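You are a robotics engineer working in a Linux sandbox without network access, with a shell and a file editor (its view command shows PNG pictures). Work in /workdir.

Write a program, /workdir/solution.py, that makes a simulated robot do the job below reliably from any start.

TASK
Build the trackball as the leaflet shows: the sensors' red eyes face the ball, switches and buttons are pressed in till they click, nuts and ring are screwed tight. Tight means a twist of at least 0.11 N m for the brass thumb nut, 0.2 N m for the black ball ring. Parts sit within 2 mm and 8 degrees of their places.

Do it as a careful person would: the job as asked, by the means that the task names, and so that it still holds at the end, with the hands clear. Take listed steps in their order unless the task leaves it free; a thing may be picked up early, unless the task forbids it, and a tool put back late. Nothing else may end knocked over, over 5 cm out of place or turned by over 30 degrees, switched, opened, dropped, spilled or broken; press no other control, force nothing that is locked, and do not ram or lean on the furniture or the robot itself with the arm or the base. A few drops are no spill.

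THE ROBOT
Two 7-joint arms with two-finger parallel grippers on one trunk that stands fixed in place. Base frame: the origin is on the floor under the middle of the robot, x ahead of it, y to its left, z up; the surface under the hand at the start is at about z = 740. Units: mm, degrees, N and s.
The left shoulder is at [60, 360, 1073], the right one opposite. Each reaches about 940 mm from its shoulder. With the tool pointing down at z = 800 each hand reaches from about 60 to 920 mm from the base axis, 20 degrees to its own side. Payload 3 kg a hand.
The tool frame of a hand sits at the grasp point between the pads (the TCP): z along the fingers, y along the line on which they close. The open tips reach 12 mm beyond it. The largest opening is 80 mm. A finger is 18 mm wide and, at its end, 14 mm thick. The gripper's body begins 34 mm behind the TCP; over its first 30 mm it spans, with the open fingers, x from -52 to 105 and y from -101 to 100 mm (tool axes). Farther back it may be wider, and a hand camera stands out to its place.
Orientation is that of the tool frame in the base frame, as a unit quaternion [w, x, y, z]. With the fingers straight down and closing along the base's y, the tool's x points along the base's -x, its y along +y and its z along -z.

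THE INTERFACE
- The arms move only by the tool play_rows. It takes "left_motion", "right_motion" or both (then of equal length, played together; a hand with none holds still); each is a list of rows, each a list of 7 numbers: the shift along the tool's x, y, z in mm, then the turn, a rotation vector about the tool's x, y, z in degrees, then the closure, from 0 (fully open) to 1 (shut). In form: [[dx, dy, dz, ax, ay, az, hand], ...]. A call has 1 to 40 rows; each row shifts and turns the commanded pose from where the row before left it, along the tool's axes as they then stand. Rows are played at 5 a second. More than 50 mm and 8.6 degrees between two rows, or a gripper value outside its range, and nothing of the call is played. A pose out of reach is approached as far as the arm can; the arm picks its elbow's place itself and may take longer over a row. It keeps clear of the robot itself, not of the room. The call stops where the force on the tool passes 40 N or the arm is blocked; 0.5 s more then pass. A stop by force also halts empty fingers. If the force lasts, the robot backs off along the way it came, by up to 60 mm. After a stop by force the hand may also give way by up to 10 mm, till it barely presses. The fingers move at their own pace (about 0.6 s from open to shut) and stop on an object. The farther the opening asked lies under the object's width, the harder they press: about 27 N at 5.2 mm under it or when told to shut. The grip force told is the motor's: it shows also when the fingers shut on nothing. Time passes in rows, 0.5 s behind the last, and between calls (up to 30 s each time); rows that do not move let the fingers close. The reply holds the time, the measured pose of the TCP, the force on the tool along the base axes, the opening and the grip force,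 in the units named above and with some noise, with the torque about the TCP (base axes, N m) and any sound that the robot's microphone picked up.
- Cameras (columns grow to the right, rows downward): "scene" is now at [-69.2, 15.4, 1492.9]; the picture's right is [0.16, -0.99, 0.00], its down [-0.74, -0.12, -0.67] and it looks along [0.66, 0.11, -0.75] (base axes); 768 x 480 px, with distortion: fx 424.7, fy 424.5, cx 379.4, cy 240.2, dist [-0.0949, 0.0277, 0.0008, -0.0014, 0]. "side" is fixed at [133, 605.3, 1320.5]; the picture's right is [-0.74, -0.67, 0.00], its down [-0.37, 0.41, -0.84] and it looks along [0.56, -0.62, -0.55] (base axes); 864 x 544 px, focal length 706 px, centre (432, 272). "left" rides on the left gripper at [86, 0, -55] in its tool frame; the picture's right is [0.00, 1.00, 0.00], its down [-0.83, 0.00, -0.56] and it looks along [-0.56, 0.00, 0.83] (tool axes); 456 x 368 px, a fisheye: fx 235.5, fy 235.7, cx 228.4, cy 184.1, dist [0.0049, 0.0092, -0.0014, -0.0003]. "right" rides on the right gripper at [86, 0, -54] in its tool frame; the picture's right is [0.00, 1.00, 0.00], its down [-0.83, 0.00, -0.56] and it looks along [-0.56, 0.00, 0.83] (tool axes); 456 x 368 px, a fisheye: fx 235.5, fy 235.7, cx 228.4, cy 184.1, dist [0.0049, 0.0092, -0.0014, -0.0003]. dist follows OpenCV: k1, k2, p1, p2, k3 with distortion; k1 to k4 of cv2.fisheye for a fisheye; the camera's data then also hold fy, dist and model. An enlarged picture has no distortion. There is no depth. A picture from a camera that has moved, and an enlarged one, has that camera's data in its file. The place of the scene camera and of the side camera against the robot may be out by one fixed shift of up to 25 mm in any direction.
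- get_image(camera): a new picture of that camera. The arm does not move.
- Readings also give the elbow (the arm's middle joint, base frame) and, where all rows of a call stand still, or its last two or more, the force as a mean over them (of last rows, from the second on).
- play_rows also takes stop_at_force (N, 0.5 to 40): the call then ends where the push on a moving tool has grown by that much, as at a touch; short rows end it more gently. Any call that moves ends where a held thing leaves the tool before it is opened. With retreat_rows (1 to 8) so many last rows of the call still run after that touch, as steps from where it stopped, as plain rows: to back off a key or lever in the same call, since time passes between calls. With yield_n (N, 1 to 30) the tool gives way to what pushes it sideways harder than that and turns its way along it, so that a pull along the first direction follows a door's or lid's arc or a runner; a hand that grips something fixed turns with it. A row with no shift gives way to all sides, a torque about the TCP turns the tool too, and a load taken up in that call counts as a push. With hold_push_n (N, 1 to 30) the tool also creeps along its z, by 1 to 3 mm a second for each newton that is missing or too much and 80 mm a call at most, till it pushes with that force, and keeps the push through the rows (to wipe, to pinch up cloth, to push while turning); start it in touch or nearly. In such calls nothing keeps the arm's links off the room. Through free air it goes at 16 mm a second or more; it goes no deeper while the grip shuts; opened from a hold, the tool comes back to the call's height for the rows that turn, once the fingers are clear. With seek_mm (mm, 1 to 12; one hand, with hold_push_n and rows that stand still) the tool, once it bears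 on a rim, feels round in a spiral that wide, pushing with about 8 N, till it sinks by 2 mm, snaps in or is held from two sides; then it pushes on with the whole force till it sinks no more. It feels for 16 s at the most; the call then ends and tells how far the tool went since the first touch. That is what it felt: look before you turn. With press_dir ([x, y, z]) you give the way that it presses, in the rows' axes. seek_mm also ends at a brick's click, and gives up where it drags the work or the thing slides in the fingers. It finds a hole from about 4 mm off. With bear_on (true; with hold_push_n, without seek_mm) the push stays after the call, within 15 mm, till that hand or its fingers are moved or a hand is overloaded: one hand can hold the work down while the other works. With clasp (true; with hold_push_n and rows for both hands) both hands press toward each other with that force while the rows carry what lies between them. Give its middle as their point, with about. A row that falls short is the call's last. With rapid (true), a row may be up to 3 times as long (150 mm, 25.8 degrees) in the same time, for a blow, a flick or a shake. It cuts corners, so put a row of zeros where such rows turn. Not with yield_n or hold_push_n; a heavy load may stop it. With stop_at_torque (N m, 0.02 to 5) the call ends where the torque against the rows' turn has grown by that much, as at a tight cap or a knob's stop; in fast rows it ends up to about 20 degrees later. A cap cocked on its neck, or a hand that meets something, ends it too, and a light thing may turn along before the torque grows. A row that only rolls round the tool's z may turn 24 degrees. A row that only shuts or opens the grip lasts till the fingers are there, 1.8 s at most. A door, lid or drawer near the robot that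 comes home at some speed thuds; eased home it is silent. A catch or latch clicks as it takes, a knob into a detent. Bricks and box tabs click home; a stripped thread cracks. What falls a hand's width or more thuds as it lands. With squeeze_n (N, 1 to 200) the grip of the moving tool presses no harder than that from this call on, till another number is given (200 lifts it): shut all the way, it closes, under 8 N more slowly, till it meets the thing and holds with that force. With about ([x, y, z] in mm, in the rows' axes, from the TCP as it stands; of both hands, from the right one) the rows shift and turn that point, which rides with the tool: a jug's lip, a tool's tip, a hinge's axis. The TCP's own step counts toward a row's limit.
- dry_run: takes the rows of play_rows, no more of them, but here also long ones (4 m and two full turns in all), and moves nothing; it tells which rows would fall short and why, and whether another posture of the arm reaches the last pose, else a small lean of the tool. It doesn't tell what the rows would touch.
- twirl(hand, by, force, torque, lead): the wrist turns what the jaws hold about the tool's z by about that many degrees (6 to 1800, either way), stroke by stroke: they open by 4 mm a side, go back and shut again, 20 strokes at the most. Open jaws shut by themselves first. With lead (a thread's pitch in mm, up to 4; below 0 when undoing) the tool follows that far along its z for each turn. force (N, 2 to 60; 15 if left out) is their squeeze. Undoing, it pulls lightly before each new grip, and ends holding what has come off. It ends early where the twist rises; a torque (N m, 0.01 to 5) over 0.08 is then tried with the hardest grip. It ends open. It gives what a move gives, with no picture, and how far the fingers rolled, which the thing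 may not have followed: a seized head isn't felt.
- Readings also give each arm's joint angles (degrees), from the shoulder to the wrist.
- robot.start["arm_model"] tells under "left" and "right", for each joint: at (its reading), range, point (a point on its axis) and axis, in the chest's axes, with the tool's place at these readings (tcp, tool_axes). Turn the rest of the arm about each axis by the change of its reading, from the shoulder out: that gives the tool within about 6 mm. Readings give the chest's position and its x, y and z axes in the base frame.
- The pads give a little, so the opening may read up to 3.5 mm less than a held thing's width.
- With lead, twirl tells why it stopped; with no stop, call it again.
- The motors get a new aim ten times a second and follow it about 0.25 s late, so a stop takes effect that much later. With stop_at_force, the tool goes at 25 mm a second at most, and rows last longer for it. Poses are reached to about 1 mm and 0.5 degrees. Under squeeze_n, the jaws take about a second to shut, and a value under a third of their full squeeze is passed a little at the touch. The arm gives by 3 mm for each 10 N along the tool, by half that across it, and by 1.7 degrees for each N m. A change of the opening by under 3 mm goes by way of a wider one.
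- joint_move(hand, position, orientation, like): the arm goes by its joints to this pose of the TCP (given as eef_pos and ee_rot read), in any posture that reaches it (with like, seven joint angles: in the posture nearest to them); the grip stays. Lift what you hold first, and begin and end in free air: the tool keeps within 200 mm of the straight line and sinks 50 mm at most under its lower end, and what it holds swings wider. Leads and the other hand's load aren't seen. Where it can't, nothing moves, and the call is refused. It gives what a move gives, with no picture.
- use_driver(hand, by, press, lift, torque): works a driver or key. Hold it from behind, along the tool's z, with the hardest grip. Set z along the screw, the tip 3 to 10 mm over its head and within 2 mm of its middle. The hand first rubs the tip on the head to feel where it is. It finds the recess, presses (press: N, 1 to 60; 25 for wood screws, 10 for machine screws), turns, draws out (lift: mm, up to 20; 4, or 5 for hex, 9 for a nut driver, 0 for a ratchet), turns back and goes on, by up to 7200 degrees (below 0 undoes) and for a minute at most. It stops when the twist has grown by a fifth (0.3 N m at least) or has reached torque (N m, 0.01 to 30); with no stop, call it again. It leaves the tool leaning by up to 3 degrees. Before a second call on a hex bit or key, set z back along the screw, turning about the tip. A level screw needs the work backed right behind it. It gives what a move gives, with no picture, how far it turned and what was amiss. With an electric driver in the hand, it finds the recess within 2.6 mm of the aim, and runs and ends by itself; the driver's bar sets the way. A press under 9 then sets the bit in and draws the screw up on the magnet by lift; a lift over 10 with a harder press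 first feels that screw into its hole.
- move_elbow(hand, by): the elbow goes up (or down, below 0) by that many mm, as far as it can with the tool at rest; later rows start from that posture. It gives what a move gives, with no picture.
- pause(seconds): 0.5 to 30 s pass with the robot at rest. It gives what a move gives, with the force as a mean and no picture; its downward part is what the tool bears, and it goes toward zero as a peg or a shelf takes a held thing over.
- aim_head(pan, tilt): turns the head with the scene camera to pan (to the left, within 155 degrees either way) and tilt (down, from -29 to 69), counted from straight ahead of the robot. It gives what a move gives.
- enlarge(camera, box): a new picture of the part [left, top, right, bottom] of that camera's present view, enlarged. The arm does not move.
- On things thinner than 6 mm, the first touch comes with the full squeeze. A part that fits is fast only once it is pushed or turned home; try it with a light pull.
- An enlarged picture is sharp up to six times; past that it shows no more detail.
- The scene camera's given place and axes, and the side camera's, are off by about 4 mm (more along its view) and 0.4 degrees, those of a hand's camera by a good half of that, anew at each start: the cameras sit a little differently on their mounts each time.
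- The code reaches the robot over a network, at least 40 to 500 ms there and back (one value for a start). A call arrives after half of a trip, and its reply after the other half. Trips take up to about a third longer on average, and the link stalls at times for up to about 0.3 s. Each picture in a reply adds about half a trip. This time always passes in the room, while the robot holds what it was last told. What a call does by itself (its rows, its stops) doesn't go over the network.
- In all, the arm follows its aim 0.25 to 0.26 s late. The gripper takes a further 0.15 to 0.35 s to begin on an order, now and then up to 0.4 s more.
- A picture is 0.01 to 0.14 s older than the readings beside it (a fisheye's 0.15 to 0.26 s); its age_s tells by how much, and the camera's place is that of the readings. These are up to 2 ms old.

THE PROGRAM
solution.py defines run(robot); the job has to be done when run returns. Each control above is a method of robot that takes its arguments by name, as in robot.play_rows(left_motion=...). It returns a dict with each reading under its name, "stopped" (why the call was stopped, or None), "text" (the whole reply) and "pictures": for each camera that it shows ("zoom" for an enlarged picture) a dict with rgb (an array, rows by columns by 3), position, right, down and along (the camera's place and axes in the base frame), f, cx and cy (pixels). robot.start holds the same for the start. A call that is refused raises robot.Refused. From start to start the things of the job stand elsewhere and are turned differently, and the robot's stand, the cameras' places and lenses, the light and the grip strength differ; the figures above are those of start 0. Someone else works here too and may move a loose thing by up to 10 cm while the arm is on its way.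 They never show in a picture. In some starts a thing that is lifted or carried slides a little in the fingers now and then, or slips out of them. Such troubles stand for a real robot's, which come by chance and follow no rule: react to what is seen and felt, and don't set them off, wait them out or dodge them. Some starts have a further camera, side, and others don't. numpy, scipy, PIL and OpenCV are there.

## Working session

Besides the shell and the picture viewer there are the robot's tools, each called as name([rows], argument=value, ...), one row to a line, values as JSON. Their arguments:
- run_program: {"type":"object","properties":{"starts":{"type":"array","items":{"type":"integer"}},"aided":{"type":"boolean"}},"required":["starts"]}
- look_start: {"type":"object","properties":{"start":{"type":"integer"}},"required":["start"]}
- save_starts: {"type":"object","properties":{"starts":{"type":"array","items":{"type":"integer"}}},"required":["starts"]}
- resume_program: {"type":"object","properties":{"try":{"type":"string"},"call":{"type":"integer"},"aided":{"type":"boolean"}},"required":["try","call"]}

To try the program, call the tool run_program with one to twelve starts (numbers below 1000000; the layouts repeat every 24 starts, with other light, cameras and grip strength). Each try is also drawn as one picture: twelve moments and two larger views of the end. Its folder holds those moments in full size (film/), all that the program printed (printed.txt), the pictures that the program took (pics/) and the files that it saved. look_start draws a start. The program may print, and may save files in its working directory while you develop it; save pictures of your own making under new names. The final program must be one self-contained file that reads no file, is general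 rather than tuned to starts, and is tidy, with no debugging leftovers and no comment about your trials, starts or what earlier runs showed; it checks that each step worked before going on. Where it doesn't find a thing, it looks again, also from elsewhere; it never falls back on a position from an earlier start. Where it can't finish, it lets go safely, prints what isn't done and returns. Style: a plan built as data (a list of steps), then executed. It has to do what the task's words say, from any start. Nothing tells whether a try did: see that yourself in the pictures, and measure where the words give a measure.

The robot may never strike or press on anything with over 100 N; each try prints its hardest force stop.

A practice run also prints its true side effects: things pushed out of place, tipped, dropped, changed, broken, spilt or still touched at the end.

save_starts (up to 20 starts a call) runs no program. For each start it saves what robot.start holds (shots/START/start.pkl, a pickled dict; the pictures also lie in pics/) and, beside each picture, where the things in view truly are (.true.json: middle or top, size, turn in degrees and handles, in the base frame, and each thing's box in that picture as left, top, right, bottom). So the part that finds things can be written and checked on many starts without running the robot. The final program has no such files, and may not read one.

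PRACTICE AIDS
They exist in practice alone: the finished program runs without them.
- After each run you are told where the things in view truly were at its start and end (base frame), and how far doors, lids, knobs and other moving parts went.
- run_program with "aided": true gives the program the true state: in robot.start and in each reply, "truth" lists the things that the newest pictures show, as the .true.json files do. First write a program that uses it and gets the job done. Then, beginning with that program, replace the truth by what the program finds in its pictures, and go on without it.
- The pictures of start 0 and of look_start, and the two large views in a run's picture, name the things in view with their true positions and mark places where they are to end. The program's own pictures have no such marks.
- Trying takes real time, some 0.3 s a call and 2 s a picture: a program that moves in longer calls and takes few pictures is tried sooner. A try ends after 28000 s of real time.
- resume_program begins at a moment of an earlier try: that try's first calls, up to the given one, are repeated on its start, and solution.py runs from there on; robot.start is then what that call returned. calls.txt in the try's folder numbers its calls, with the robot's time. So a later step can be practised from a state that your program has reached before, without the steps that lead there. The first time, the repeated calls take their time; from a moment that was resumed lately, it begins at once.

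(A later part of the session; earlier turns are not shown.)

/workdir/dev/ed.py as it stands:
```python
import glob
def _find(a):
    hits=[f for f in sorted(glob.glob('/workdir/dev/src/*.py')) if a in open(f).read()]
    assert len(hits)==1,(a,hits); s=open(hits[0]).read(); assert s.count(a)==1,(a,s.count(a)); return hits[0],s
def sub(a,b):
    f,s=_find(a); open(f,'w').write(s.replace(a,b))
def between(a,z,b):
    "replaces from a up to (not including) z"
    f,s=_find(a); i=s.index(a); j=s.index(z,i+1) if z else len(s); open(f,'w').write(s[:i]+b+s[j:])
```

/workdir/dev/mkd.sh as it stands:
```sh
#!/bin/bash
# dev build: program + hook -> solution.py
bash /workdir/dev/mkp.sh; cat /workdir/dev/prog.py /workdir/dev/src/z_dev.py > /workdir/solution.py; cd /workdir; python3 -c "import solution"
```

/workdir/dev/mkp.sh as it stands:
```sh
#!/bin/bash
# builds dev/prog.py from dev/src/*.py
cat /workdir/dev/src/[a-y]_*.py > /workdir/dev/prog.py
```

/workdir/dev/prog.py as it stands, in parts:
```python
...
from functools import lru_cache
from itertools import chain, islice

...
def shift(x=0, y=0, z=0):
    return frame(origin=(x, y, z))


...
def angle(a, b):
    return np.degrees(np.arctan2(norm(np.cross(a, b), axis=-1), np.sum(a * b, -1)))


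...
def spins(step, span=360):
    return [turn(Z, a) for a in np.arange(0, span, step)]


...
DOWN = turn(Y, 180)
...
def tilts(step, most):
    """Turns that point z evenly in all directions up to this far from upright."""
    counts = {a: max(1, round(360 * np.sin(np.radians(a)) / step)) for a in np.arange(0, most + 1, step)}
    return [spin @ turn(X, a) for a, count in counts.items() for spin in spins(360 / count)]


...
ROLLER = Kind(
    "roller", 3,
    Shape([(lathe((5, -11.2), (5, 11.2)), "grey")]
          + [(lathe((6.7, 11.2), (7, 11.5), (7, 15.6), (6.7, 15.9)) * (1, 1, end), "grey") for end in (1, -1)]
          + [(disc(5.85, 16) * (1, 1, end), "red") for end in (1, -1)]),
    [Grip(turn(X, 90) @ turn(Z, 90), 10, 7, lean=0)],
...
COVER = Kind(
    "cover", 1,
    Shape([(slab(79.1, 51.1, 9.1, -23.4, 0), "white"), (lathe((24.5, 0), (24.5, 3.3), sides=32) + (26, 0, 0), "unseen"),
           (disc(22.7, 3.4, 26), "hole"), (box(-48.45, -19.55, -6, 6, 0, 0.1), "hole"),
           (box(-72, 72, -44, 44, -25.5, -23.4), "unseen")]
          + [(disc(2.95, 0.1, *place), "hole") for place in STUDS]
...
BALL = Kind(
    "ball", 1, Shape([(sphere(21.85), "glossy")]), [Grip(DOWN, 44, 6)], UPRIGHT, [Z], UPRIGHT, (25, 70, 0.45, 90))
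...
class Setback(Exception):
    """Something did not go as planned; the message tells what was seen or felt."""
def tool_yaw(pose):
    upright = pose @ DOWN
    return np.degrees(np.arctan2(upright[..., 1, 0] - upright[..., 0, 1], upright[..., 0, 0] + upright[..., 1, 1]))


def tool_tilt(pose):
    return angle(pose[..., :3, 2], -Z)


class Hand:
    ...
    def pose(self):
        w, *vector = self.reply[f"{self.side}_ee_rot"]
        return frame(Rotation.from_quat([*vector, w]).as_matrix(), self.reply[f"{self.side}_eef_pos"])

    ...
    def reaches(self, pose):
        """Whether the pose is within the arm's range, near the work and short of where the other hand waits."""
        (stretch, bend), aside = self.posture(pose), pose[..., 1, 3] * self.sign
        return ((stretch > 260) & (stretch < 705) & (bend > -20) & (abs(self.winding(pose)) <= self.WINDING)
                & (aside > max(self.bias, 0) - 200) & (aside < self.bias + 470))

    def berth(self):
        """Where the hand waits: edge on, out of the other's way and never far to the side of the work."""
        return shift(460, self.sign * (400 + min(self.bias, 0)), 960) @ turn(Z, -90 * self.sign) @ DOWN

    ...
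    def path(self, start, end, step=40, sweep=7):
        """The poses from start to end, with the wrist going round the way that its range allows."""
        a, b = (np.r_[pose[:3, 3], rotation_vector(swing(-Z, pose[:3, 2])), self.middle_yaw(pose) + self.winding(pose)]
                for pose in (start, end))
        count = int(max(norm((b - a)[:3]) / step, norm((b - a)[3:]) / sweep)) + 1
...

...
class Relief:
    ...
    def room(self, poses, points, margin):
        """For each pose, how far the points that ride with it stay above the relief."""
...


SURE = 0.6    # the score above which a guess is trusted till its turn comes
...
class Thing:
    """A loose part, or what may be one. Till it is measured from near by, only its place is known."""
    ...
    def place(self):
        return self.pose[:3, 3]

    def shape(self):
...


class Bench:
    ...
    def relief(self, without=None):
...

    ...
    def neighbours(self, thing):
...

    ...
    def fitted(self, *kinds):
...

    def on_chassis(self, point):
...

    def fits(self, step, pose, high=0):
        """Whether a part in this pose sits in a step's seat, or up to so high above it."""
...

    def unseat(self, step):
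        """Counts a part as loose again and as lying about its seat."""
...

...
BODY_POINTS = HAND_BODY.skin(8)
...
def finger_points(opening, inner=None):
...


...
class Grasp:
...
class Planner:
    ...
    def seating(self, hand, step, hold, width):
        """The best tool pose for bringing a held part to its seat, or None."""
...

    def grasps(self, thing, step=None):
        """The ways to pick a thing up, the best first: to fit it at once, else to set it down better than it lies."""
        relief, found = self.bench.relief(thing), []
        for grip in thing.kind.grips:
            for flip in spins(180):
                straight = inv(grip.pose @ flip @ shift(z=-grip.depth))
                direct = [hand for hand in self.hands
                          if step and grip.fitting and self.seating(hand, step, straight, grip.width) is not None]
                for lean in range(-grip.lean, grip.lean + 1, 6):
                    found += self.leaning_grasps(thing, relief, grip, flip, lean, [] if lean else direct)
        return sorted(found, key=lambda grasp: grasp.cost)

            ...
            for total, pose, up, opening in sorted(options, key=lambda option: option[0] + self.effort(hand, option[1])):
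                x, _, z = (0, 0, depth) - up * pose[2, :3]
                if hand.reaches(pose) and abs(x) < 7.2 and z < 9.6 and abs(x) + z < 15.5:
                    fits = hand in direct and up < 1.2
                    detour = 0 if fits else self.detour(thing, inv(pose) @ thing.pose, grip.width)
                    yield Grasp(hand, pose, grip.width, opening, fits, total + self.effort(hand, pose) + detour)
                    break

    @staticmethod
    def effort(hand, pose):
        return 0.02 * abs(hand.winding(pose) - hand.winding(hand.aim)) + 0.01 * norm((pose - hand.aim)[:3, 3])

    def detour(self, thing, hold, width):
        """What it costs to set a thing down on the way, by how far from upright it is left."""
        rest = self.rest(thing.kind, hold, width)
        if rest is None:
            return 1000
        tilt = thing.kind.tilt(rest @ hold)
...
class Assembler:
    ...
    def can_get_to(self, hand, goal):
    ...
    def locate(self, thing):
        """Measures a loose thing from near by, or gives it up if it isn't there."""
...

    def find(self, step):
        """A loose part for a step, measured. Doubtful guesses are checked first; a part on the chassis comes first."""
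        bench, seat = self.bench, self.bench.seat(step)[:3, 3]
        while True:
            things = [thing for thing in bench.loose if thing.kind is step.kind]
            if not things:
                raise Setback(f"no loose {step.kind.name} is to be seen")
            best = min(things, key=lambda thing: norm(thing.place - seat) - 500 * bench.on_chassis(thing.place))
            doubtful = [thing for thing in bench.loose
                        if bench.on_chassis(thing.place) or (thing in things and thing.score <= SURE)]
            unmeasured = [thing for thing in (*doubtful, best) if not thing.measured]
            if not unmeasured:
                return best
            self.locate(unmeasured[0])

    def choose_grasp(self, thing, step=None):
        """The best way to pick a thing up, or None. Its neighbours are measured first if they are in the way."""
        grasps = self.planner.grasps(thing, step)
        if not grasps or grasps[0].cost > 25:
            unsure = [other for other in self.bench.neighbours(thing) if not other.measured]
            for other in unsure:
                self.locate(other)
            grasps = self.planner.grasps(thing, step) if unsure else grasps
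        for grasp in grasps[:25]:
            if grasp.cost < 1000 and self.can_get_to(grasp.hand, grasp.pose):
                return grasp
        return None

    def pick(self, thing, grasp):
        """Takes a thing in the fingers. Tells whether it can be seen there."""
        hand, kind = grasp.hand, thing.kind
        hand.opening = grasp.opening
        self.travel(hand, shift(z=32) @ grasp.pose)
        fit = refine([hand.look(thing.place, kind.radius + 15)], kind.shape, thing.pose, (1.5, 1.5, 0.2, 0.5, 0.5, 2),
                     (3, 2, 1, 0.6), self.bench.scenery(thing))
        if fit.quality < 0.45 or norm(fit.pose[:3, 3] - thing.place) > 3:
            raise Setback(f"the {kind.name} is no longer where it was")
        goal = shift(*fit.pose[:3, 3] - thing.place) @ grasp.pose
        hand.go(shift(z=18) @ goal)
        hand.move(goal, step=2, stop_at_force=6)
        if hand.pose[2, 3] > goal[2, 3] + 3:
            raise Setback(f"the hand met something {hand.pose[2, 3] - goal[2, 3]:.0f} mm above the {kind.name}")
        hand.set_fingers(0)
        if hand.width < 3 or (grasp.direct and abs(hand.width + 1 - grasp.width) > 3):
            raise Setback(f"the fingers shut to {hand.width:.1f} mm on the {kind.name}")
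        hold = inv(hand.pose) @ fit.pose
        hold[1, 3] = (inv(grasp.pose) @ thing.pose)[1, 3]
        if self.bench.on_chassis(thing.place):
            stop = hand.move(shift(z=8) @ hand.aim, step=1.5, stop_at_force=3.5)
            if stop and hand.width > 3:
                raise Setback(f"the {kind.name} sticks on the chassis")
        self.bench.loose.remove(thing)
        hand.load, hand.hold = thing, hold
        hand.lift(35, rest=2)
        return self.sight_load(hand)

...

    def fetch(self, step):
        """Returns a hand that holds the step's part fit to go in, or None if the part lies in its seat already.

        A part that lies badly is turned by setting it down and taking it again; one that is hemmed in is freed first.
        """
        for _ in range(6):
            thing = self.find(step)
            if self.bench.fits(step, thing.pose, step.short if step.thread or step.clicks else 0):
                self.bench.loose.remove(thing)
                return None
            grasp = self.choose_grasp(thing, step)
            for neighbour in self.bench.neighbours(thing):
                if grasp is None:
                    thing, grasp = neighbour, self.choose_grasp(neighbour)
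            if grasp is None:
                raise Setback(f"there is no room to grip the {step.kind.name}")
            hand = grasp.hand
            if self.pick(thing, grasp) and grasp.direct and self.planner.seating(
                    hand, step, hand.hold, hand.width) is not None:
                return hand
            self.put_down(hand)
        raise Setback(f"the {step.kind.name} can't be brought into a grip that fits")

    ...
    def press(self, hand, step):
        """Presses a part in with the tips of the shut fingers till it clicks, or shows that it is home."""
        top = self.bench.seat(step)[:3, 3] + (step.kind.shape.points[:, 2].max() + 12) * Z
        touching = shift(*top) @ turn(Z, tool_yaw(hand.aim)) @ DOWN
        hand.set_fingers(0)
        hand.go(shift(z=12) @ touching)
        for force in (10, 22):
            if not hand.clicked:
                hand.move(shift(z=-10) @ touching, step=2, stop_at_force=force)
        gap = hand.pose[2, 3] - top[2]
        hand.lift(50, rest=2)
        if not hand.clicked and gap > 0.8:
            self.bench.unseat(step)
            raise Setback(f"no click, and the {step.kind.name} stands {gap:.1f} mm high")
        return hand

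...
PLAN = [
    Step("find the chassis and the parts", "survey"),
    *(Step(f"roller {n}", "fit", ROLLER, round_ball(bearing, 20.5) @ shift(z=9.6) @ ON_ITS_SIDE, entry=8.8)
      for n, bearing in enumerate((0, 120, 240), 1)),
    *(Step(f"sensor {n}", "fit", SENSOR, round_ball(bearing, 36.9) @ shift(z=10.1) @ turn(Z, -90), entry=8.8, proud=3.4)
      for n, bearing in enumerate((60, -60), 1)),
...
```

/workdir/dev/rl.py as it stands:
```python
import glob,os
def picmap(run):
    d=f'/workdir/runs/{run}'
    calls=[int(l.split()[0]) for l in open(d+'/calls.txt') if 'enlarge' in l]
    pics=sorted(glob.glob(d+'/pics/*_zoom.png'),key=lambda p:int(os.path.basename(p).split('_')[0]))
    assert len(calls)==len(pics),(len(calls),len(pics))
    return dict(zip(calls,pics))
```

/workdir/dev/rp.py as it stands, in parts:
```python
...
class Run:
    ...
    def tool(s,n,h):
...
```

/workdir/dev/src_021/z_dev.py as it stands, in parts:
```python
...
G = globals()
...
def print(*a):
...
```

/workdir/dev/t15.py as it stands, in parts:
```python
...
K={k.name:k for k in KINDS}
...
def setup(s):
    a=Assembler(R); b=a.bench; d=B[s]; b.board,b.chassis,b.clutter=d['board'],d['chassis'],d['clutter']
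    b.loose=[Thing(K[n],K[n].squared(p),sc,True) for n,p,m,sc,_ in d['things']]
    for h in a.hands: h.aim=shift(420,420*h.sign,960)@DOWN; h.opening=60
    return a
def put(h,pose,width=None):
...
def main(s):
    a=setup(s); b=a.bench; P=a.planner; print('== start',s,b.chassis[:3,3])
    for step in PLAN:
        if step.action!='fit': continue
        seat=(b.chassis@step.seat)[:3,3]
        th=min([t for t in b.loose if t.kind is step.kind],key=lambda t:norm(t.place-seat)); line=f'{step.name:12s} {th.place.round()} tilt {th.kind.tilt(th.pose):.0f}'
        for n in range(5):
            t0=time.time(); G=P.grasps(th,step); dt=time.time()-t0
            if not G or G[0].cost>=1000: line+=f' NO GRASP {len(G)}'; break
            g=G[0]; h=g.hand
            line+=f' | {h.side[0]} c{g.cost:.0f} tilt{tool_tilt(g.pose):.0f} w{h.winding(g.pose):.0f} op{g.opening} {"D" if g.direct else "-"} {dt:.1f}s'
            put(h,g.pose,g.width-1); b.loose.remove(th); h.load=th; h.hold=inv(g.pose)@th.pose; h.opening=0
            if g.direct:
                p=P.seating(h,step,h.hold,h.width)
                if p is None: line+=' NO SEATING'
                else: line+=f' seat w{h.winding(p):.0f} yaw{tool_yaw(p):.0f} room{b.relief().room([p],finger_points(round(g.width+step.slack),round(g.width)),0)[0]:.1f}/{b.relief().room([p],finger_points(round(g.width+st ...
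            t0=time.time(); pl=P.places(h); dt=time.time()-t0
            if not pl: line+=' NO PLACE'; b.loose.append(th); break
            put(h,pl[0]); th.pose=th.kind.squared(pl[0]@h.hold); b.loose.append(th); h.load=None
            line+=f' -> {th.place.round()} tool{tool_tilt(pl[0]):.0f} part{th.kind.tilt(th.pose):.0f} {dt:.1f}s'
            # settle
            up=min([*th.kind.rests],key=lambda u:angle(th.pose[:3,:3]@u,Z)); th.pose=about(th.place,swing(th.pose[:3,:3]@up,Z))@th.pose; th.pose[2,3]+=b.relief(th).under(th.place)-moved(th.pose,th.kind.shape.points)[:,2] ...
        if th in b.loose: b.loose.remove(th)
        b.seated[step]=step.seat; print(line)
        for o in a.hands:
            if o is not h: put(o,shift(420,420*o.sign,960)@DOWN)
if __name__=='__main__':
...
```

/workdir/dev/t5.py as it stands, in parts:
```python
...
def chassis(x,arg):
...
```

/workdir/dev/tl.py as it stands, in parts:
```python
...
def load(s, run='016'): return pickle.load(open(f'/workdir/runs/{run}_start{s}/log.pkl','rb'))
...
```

View /tmp/m.png

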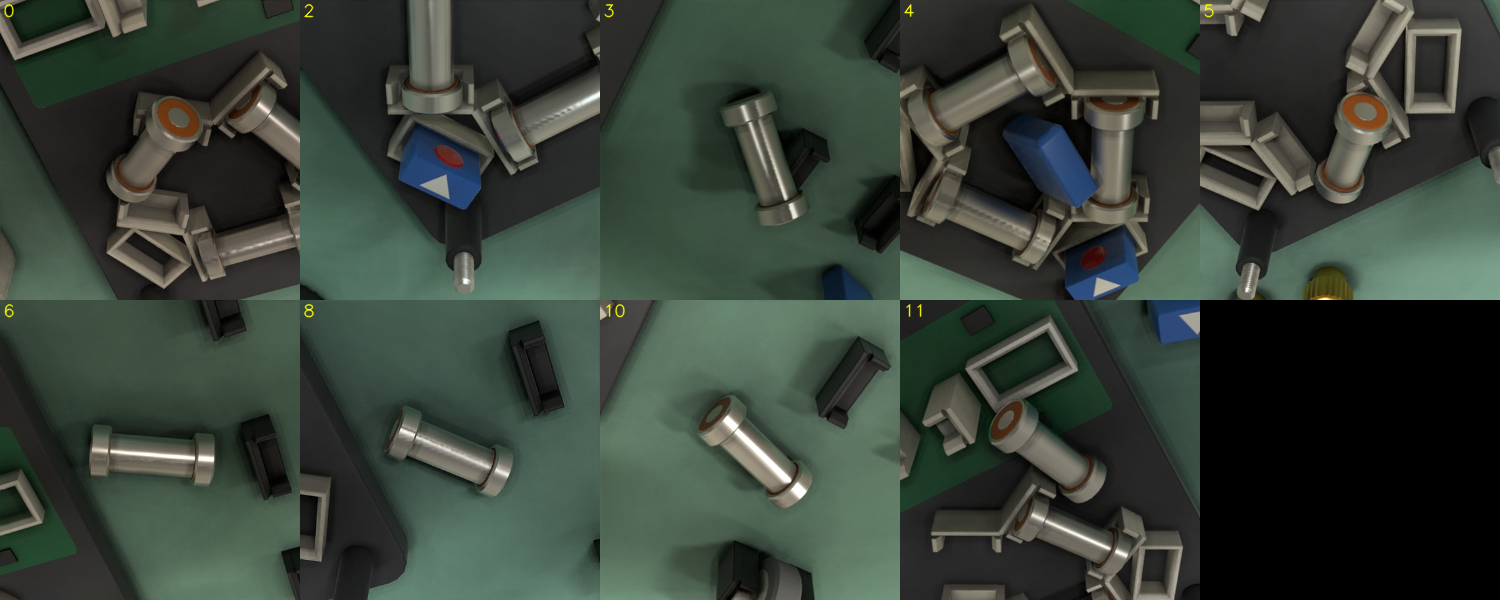

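```bash
cd /workdir/dev; cat > t33.py <<'E'
from t15 import *
C=pickle.load(open('cases.pkl','rb')); steps={x.name:x for x in PLAN}
def case(c):
    a=Assembler(R); b=a.bench; b.board,b.chassis,b.clutter=c['board'],c['chassis'],c['clutter']; b.seated={steps[n]:steps[n].seat for n in c['seated']}
    b.loose=[Thing(K[n],p,1,m) for n,p,m,f in c['things']]; th=[t for t,q in zip(b.loose,c['things']) if q[3]][0]
    for h in a.hands: h.bias=h.sign*b.chassis[1,3]; h.aim=h.berth(); h.opening=60
    return a,th,steps[c['step']]
if __name__=='__main__':
  for c in C:
    a,th,step=case(c); t0=time.time(); G=a.planner.grasps(th,step); dt=time.time()-t0
    print(c['start'],th.kind.name,th.place,'%.1fs'%dt,len(G),[f'{g.hand.side[0]} c{g.cost:.0f} t{tool_tilt(g.pose):.0f} w{g.width:.0f} op{g.opening} {(inv(g.pose)@th.pose)[:3,3].round(1)}' for g in G[:3]])
    if len(sys.argv)>1 and th.kind is ROLLER:
        rel=a.bench.relief(th); g=ROLLER.grips[0]
        for fl in spins(180):
            P=th.pose@np.array(spins(15))@g.pose@fl@shift(z=-7); P=P[tool_tilt(P)<35]
            print('   tilt',tool_tilt(P).round(),'body',rel.room(P,BODY_POINTS,4).round(1),'fing',rel.room(P,finger_points(16,9),1).round(1),[h.reaches(P).astype(int) for h in a.hands])
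E
python3 t33.py v
```

```text
0 roller [639.98   2.58 771.49] 0.3s 0 []
   tilt [22. 26. 26.] body [22.4 -0.1 -0.2] fing [-4.9 -6.7 -6.4] [array([1, 1, 1]), array([1, 1, 1])]
   tilt [22. 26. 26.] body [22.4 -0.1 -0.2] fing [-4.9 -6.7 -6.4] [array([1, 1, 0]), array([1, 1, 1])]
2 sensor [675.25 -12.26 771.07] 0.6s 0 []
3 roller [660.16  10.88 759.1 ] 0.3s 0 []
   tilt [21. 26. 26.] body [  5.2 -11.7   0.3] fing [-2.4 -0.2 -6.3] [array([1, 1, 1]), array([0, 0, 0])]
   tilt [21. 26. 26.] body [ -2.  -11.7  -0.3] fing [-2.4 -0.2 -6.3] [array([1, 1, 1]), array([1, 1, 1])]
4 sensor [657.41  25.03 767.92] 0.5s 0 []
5 roller [684.63 -76.24 770.43] 0.3s 0 []
   tilt [19. 24. 35. 35. 24.] body [ 10.7   9.  -18.1   2.4   7.5] fing [ -6.4  -6.9 -11.3 -11.9 -11.7] [array([0, 0, 0, 0, 0]), array([1, 1, 0, 1, 1])]
   tilt [19. 24. 35. 35. 24.] body [ 10.7   9.  -18.1   2.4   7.5] fing [ -6.4  -6.9 -11.3 -11.9 -11.7] [array([0, 0, 0, 0, 0]), array([1, 1, 0, 1, 1])]
6 roller [602.53  -5.52 753.88] 0.3s 3 ['l c17 t0 w10 op26 [0. 0. 7.]', 'r c19 t0 w10 op26 [0. 0. 7.]', 'l c21 t0 w10 op26 [0. 0. 7.]']
   tilt [ 0. 15. 30. 30. 15.] body [  4.  -22.1 -50.6 -27.4  -0.7] fing [ 2.2 -3.4 -8.3 -8.3 -3.4] [array([1, 1, 1, 1, 1]), array([0, 0, 0, 0, 0])]
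   tilt [ 0. 15. 30. 30. 15.] body [  4.  -22.1 -50.6 -27.4  -0.7] fing [ 2.2 -3.4 -8.3 -8.3 -3.4] [array([1, 1, 1, 1, 1]), array([1, 1, 1, 1, 1])]
8 roller [677.14  -5.42 753.24] 0.3s 0 []
   tilt [ 0. 15. 30. 30. 15.] body [  3.3  -6.2 -28.5 -10.8  14. ] fing [ -7.9 -20.8 -33.3 -13.1 -11.2] [array([1, 1, 0, 1, 1]), array([1, 1, 1, 1, 1])]
   tilt [ 0. 15. 30. 30. 15.] body [  3.3  -6.2 -28.5 -10.8  14. ] fing [ -7.9 -20.8 -33.3 -13.1 -11.2] [array([1, 1, 0, 1, 1]), array([1, 1, 1, 1, 1])]
10 roller [691.77  11.72 754.19] 0.3s 0 []
   tilt [ 0. 15. 30. 30. 15.] body [ 23.8  -2.3 -30.9 -17.5   8.8] fing [ -8.   -3.1  -8.  -14.3 -13.7] [array([1, 1, 0, 1, 1]), array([0, 0, 0, 0, 0])]
   tilt [ 0. 15. 30. 30. 15.] body [ 25.2  -2.3 -30.9 -17.5   8.8] fing [ -8.   -3.1  -8.  -14.3 -13.7] [array([1, 1, 0, 1, 1]), array([1, 1, 0, 1, 1])]
11 roller [621.97 -54.45 768.54] 0.3s 0 []
   tilt [10. 18. 32. 32. 18.] body [ 30.3  20.9  -7.2 -18.9   9.2] fing [ -9.7  -7.   -9.4 -17.6 -13.1] [array([1, 1, 1, 0, 1]), array([1, 1, 1, 1, 1])]
   tilt [10. 18. 32. 32. 18.] body [ 25.1  20.9  -7.2 -18.9   9.2] fing [ -9.7  -7.   -9.4 -17.6 -13.1] [array([1, 1, 1, 0, 1]), array([1, 1, 1, 1, 1])]
```

```bash
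cd /workdir/dev; python3 - <<'E'
from ed import *
sub('''    @staticmethod
    def effort(hand, pose):''','''    def pinches(self, thing):
        """Makeshift grasps of a thing that is hemmed in: from any side on which the tips get past its widest place."""
        relief, found = self.bench.relief(thing), []
        skin = thing.kind.shape.skin(1.5) @ thing.pose[:3, :3].T
        for attitude in (tilt @ spin @ DOWN for tilt in tilts(15, 30) for spin in spins(15)):
            local = skin @ attitude[:3, :3]
            for along in np.arange(-20, 21, 4):
                between = local[abs(local[:, 0] - along) < 7]
                if not len(between) or abs(along) > 0.6 * np.ptp(local[:, 0]):
                    continue
                a, b = (between[side * between[:, 1] > (side * between[:, 1]).max() - 0.3] for side in (1, -1))
                width, bite = a[:, 1].max() - b[:, 1].min(), max(a[:, 2].min(), b[:, 2].min()) + 3.5
                if not 7 < width < 70 or angle(a.mean(0) - b.mean(0), Y) > 32:
                    continue
                for slack, deeper in ((9, 4), (9, 0), (4, 3), (4, 0)):
                    pose = shift(*thing.place) @ attitude @ shift(along, a[:, 1].max() - width / 2, bite + deeper - 11.6)
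                    opening = round(width + slack)
                    if (relief.room(pose, finger_points(opening, round(width) - 3), 1) > 0.5
                            and relief.room(pose, BODY_POINTS, 3) > 2):
                        cost = (0.3 * tool_tilt(pose) + abs(along) - 3 * deeper - 2 * slack
                                + self.detour(thing, inv(pose) @ thing.pose, width))
                        found += [Grasp(hand, pose, width, opening, False, cost + self.effort(hand, pose))
                                  for hand in self.hands if hand.reaches(pose)]
                        break
        return sorted(found, key=lambda grasp: grasp.cost)

    @staticmethod
    def effort(hand, pose):''')
E
bash mkp.sh; sed -i 's/G=a.planner.grasps(th,step);/G=a.planner.pinches(th);/' t33.py; python3 t33.py
```

```text
0 roller [639.98   2.58 771.49] 1.6s 203 ['l c96 t30 w15 op24 [-12.    7.8   6.2]', 'r c97 t30 w15 op24 [12.  -7.8  6.2]', 'r c97 t0 w14 op23 [ 4.   0.2 14. ]']
2 sensor [675.25 -12.26 771.07] 0.9s 155 ['l c155 t30 w8 op17 [ 8.  -0.  12.7]', 'r c265 t0 w20 op29 [ 0.  0. 13.]', 'r c265 t0 w22 op31 [ 0.   0.  12.9]']
3 roller [660.16  10.88 759.1 ] 2.2s 760 ['r c94 t15 w34 op43 [ 0.  -0.  10.3]', 'l c94 t15 w34 op43 [ 0.   0.  10.3]', 'l c97 t30 w27 op36 [0.  0.  9.7]']
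4 sensor [657.41  25.03 767.92] 1.0s 0 []
5 roller [684.63 -76.24 770.43] 1.6s 164 ['r c92 t15 w24 op33 [0.  0.  9.6]', 'r c93 t15 w32 op41 [-0.   0.   9.3]', 'r c93 t15 w34 op43 [-0.   0.   9.3]']
6 roller [602.53  -5.52 753.88] 1.4s 62 ['l c82 t0 w14 op23 [-8.   1.1  6. ]', 'l c82 t0 w15 op24 [-8.  -2.4  6. ]', 'r c84 t0 w15 op24 [8.  2.4 6. ]']
8 roller [677.14  -5.42 753.24] 1.7s 143 ['r c79 t0 w34 op43 [4.  0.  7.4]', 'l c80 t0 w34 op43 [-4.   0.   7.4]', 'r c83 t0 w34 op43 [-4.   0.   7.4]']
10 roller [691.77  11.72 754.19] 1.8s 392 ['r c76 t0 w33 op42 [0.  0.  9.9]', 'l c76 t0 w33 op42 [0.  0.  9.9]', 'l c76 t0 w33 op42 [0.  0.  9.9]']
11 roller [621.97 -54.45 768.54] 1.4s 34 ['l c91 t15 w14 op23 [4.  0.4 9.4]', 'r c91 t15 w14 op23 [4.  0.4 9.4]', 'r c92 t15 w23 op32 [0.  0.  8.8]']
```

```bash
cd /workdir/dev; python3 - <<'E'
from ed import *
between('''    def pinches(self, thing):''','''    @staticmethod
    def effort''','''    def pinches(self, thing):
        """Makeshift grasps of a thing that is hemmed in: from any side on which the tips get past its widest place."""
        relief, found = self.bench.relief(thing), []
        skin = thing.kind.shape.skin(1.5) @ thing.pose[:3, :3].T
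        attitudes = [tilt @ spin @ DOWN for tilt in tilts(15, 30) for spin in spins(15)]
        for attitude, along in product(attitudes, range(-20, 21, 4)):
            local = skin @ attitude[:3, :3]
            between = local[abs(local[:, 0] - along) < 9]
            if abs(attitude[2, 1]) > 0.27 or abs(along) > 0.6 * np.ptp(local[:, 0]) or not len(between):
                continue
            a, b = (between[side * between[:, 1] > max(side * between[:, 1]) - 0.3] for side in (1, -1))
            width, skew = a[:, 1].max() - b[:, 1].min(), angle(a.mean(0) - b.mean(0), Y)
            if not 7 < width < 70 or skew > 32:
                continue
            for slack, bite in ((9, 7.5), (9, 3.5), (4, 6.5), (4, 3.5)):
                depth, opening = max(a[:, 2].min(), b[:, 2].min()) + bite - 11.6, round(width + slack)
                pose = shift(*thing.place) @ attitude @ shift(along, a[:, 1].max() - width / 2, depth)
                if (relief.room(pose, finger_points(opening, round(width) - 3), 1) > 0.5
                        and relief.room(pose, BODY_POINTS, 3) > 2):
                    cost = (0.3 * tool_tilt(pose) + abs(along) + skew - 3 * bite - 2 * slack
                            + self.detour(thing, inv(pose) @ thing.pose, width))
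                    found += [Grasp(hand, pose, width, opening, False, cost + self.effort(hand, pose))
                              for hand in self.hands if hand.reaches(pose)]
                    break
        return sorted(found, key=lambda grasp: grasp.cost)

''')
sub("from itertools import chain, islice","from itertools import chain, islice, product")
between('''    def find(self, step):''','''    def pick(self''','''    def find(self, step):
        """The loose thing to take for a step, measured: whatever lies on the chassis, else the nearest right part.

        Doubtful guesses are checked first, so that nothing lies in the way unknown.
        """
        bench, seat = self.bench, self.bench.seat(step)[:3, 3]
        while True:
            parts = [thing for thing in bench.loose if thing.kind is step.kind]
            if not parts:
                raise Setback(f"no loose {step.kind.name} is to be seen")
            strays = [thing for thing in bench.loose if bench.on_chassis(thing.place)]
            best = min(strays or parts, key=lambda thing: norm(thing.place - seat) + 200 * (thing in parts))
            doubtful = [thing for thing in parts if thing.score <= SURE]
            unmeasured = [thing for thing in (*strays, *doubtful, best) if not thing.measured]
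            if not unmeasured:
                return best
            self.locate(unmeasured[0])

    def choose_grasp(self, thing, step):
        """The best way to pick a thing up, or None. Its neighbours are measured first if they are in the way."""
        grasps = self.planner.grasps(thing, step)
        if not grasps or grasps[0].cost > 25:
            unsure = [other for other in self.bench.neighbours(thing) if not other.measured]
            for other in unsure:
                self.locate(other)
            grasps = self.planner.grasps(thing, step) if unsure else grasps
        feasible = lambda grasps: next((grasp for grasp in grasps[:25]
                                        if grasp.cost < 900 and self.can_get_to(grasp.hand, grasp.pose)), None)
        return feasible(grasps) or feasible(self.planner.pinches(thing))

''')
sub('''                direct = [hand for hand in self.hands
                          if step and grip.fitting and self.seating(hand, step, straight, grip.width) is not None]''','''                direct = [hand for hand in self.hands if thing.kind is step.kind and grip.fitting
                          and self.seating(hand, step, straight, grip.width) is not None]''')
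sub("def grasps(self, thing, step=None):","def grasps(self, thing, step):")
between('''            if self.bench.fits(step, thing.pose, step.short''','''            hand = grasp.hand
''','''            if thing.kind is step.kind and self.bench.fits(step, thing.pose):
                self.bench.loose.remove(thing)
                return None
            thing, grasp = self.first_to_move(thing, step)
''')
sub('''    def fetch(self, step):''','''    def first_to_move(self, thing, step):
        """The thing with its grasp or, if it is hemmed in, a neighbour. On the chassis a roller may have to come out."""
        bench = self.bench
        for other in (thing, *bench.neighbours(thing)):
            grasp = self.choose_grasp(other, step if other is thing else None) if other in bench.loose else None
            if grasp:
                return other, grasp
        rollers = [other for other in bench.seated if other.kind is ROLLER and not bench.fitted(COVER)]
        gap = lambda other: norm(bench.seat(other)[:3, 3] - thing.place)
        if rollers and min(map(gap, rollers)) < 30:
            self.reopen(min(rollers, key=gap))
        raise Setback(f"there is no room to grip the {thing.kind.name}")

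    def reopen(self, step):
        self.bench.unseat(step)
        self.done.discard(step)

    def fetch(self, step):''')
sub("if thing.kind is step.kind and grip.fitting\n","if step and thing.kind is step.kind and grip.fitting\n")
sub('''        self.bench.unseat(step)
        self.done.discard(step)
        raise Setback(f"the {step.kind.name} does not sit''','''        self.reopen(step)
        raise Setback(f"the {step.kind.name} does not sit''')
sub('''self.bench.fits(step, thing.pose):
                self.bench.loose''','''self.bench.fits(step, thing.pose, step.short * (step.kind is not BALL)):
                self.bench.loose''')
sub('''        A part that lies badly is turned by setting it down and taking it again; one that is hemmed in is freed first.
''','''        A part that lies badly is turned by setting it down and taking it again.
''')
sub('''        for _ in range(6):
            thing = self.find(step)''','''        for _ in range(7):
            thing = self.find(step)''')
E
bash mkp.sh; python3 t33.py; grep -n "unseat" prog.py
```

```text
0 roller [639.98   2.58 771.49] 1.3s 186 ['r c88 t0 w14 op23 [ 4.   0.3 14. ]', 'l c89 t0 w14 op23 [-4.  -0.3 14. ]', 'l c89 t0 w14 op23 [ 4.   0.3 14. ]']
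2 sensor [675.25 -12.26 771.07] 0.8s 138 ['r c255 t0 w20 op29 [ 0.  0. 13.]', 'l c257 t0 w20 op29 [ 0. -0. 13.]', 'r c259 t0 w20 op29 [ 0. -0. 13.]']
3 roller [660.16  10.88 759.1 ] 3.8s 799 ['r c85 t15 w34 op43 [ 0.  -0.  10.3]', 'l c85 t15 w34 op43 [ 0.   0.  10.3]', 'l c88 t0 w14 op23 [-4.   1.  12.9]']
4 sensor [657.41  25.03 767.92] 1.6s 0 []
5 roller [684.63 -76.24 770.43] 1.5s 166 ['r c86 t0 w14 op23 [ 4.   0.2 13.5]', 'l c88 t0 w14 op23 [-4.  -0.2 13.5]', 'r c88 t15 w34 op43 [ 0.   0.  10.5]']
6 roller [602.53  -5.52 753.88] 1.2s 56 ['l c77 t0 w14 op23 [-8.   1.1  6. ]', 'r c79 t0 w14 op23 [ 8.  -1.1  6. ]', 'l c81 t0 w14 op23 [ 8.  -1.1  6. ]']
8 roller [677.14  -5.42 753.24] 1.3s 149 ['r c75 t0 w34 op43 [4.  0.  7.4]', 'l c76 t0 w34 op43 [-4.   0.   7.4]', 'r c77 t0 w34 op43 [ 8.  -0.2  7.4]']
10 roller [691.77  11.72 754.19] 1.6s 402 ['l c72 t0 w34 op43 [ 4.  -0.   7.4]', 'r c73 t0 w34 op43 [ 4.  -0.   7.4]', 'l c73 t0 w34 op43 [-4.   0.   7.4]']
11 roller [621.97 -54.45 768.54] 1.3s 30 ['l c82 t15 w14 op23 [ 4.   0.4 10.1]', 'r c82 t15 w14 op23 [ 4.   0.4 10.1]', 'r c83 t15 w14 op23 [-4.  -0.4 10.1]']
909:    def unseat(self, step):
1526:        self.bench.unseat(step)
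1632:            self.bench.unseat(step)
1655:            self.bench.unseat(step)
1674:        self.bench.unseat(step)
```

```bash
cd /workdir/dev; python3 - <<'E'
from rp import *
import glob,os
for d in sorted(glob.glob('/workdir/runs/02[01]_start*')):
    r=Run(os.path.basename(d)); w=[t for e in r.log[:13] if isinstance(e[2],dict) for t in e[2].get('truth',[]) if 'wheel' in t['name']][0]['centre'][1]-778
    rows=[(e[2]['right_elbow'][1]-w,n) for n,e in enumerate(r.log) if isinstance(e[2],dict) and 'right_elbow' in e[2] and e[2]['right_eef_pos'][1]>-385 and ('right_motion' in e[1] or e[1].get('hand')=='right')]
    for g,n in sorted(rows)[:1]:
        T=r.tool(n,'right'); print(os.path.basename(d),'wall %.0f gap %.0f'%(w,g),n,r.log[n][0],T[:3,3].round(),'tilt%.0f yaw%.0f'%(tool_tilt(T),tool_yaw(T)),r.log[n][2]['right_elbow'],np.round(r.log[n][2]['right_joint angles']))
E
```

```text
020_start0 wall -640 gap 300 458 play_rows [ 762. -166.  835.] tilt0 yaw70 [360.3, -339.8, 1211.2] [ -3.  52.  24.  80. -24.  54. -42.]
020_start1 wall -640 gap 275 523 play_rows [ 680. -192.  836.] tilt0 yaw70 [316.6, -365.0, 1276.6] [-10.  38.  26. 105. -24.  42. -40.]
020_start2 wall -640 gap 276 521 play_rows [ 608. -101.  850.] tilt0 yaw80 [303.6, -364.2, 1292.4] [-14.  36.  41. 113. -34.  43. -32.]
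020_start3 wall -740 gap 335 539 play_rows [ 768. -294.  838.] tilt0 yaw60 [346.4, -404.6, 1222.3] [-16.  49.  27.  86. -26.  52. -40.]
020_start4 wall -640 gap 288 474 play_rows [ 774. -200.  838.] tilt0 yaw70 [356.7, -352.1, 1208.7] [ -5.  52.  24.  79. -23.  54. -46.]
020_start5 wall -740 gap 372 339 play_rows [563. -80. 805.] tilt0 yaw-135 [314.9, -368.1, 1277.0] [ -14.   40.   42.  118.  -44.   38. -167.]
020_start6 wall -740 gap 368 290 play_rows [563. -81. 806.] tilt0 yaw-136 [320.4, -372.5, 1275.0] [ -15.   41.   44.  118.  -46.   39. -165.]
020_start7 wall -540 gap 212 1 play_rows [ 640. -231. 1099.] tilt12 yaw-0 [215.2, -327.9, 1358.4] [12. 14. -1. 93.  2. 84. 11.]
021_start0 wall -640 gap 271 197 play_rows [ 660. -331. 1039.] tilt12 yaw-0 [235.8, -368.9, 1347.9] [-9. 18. 13. 97. -3. 77.  5.]
021_start1 wall -640 gap 291 627 play_rows [ 682. -192.  837.] tilt0 yaw70 [311.4, -348.7, 1280.9] [ -4.  37.  20. 105. -18.  41. -44.]
021_start10 wall -740 gap 385 99 play_rows [ 662. -332. 1042.] tilt12 yaw-0 [235.4, -354.9, 1348.9] [ 1. 18.  2. 97.  0. 77.  3.]
021_start11 wall -740 gap 371 131 play_rows [ 658. -330. 1040.] tilt12 yaw-0 [234.3, -368.8, 1349.1] [-9. 18. 13. 98. -3. 77.  5.]
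021_start2 wall -640 gap 255 445 play_rows [ 506. -166.  813.] tilt0 yaw104 [261.5, -385.2, 1328.4] [-23.  26.  41. 137. -39.  28. -53.]
021_start3 wall -740 gap 386 101 play_rows [ 658. -331. 1040.] tilt12 yaw-0 [232.0, -354.2, 1348.8] [ 1. 17.  2. 98. -0. 76.  3.]
021_start4 wall -640 gap 314 152 play_rows [ 541. -172. 1059.] tilt12 yaw-0 [147.7, -326.4, 1387.4] [ 29.   2.  -9. 116.   4.  73.  18.]
021_start5 wall -740 gap 362 62 play_rows [ 658. -328. 1040.] tilt12 yaw0 [231.7, -378.5, 1347.5] [-14.  18.  19.  98.  -5.  77.   6.]
021_start6 wall -740 gap 393 183 play_rows [ 660. -330. 1039.] tilt12 yaw-0 [234.8, -346.6, 1349.3] [ 6. 18. -3. 98.  1. 76.  2.]
021_start7 wall -540 gap 212 258 play_rows [ 540. -170. 1059.] tilt12 yaw0 [144.0, -328.3, 1385.6] [ 39.   2. -19. 116.   5.  73.  18.]
021_start8 wall -740 gap 363 96 play_rows [ 660. -331. 1040.] tilt12 yaw0 [235.0, -376.6, 1348.4] [-15.  19.  20.  97.  -6.  77.   6.]
021_start9 wall -540 gap 196 81 play_rows [ 660. -331. 1040.] tilt12 yaw-0 [235.7, -343.6, 1351.0] [11. 18. -9. 97.  4. 77.  0.]
```

```bash
cd /workdir/dev; python3 - <<'E'
s=open('t15.py').read().replace("for h in a.hands: h.aim=shift(420,420*h.sign,960)@DOWN; h.opening=60","for h in a.hands: h.bias=h.sign*b.chassis[1,3]; h.aim=h.berth(); h.opening=60").replace("put(o,shift(420,420*o.sign,960)@DOWN)","put(o,o.berth())")
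open('t15.py','w').write(s)
E
bash mkd.sh; export OMP_NUM_THREADS=1; (python3 t15.py 0 1 2 3 4 5 > o0.txt 2>&1 &  python3 t15.py 6 7 8 9 10 11 > o1.txt 2>&1; wait); grep -hE "NO |Error|==" o0.txt o1.txt | cut -c1-220 | tr '\n' ' '; grep -hc "\->" o0.txt o1.txt; grep -h "\->.*->" o0.txt o1.txt | cut -c1-260
```

```text
== start 0 [633.71  18.6  759.37] == start 1 [632.97  18.79 759.38] == start 2 [633.09  19.62 759.38] == start 3 [632.47 -81.13 759.38] == start 4 [632.03  20.09 759.4 ] == start 5 [631.16 -78.37 759.41] == start 6 [633.16 -78.46 759.41] == start 7 [632.96 121.28 759.42] == start 8 [631.92 -80.07 759.41] == start 9 [682.94 120.83 759.41] == start 10 [633.69 -77.78 759.42] == start 11 [633.4  -79.88 759.39] 8
14
sensor 2     [500.  23. 749.] tilt 90 | l c308 tilt0 w-95 op24 - 0.7s -> [457. -57. 749.] tool0 part90 0.2s | l c169 tilt36 w92 op24 - 0.8s -> [432. -57. 751.] tool50 part4 0.2s | l c2 tilt0 w3 op34 D 1.5s seat w22 yaw-60 room5.3/2.6
button 1     [502. 218. 754.] tilt 90 | l c294 tilt0 w-119 op44 - 0.8s -> [457. 172. 754.] tool0 part90 0.3s | r c152 tilt48 w66 op44 - 0.6s -> [407. 172. 750.] tool34 part8 0.2s | r c0 tilt0 w63 op44 D 1.1s seat w17 yaw105 room2.8/2.7
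```

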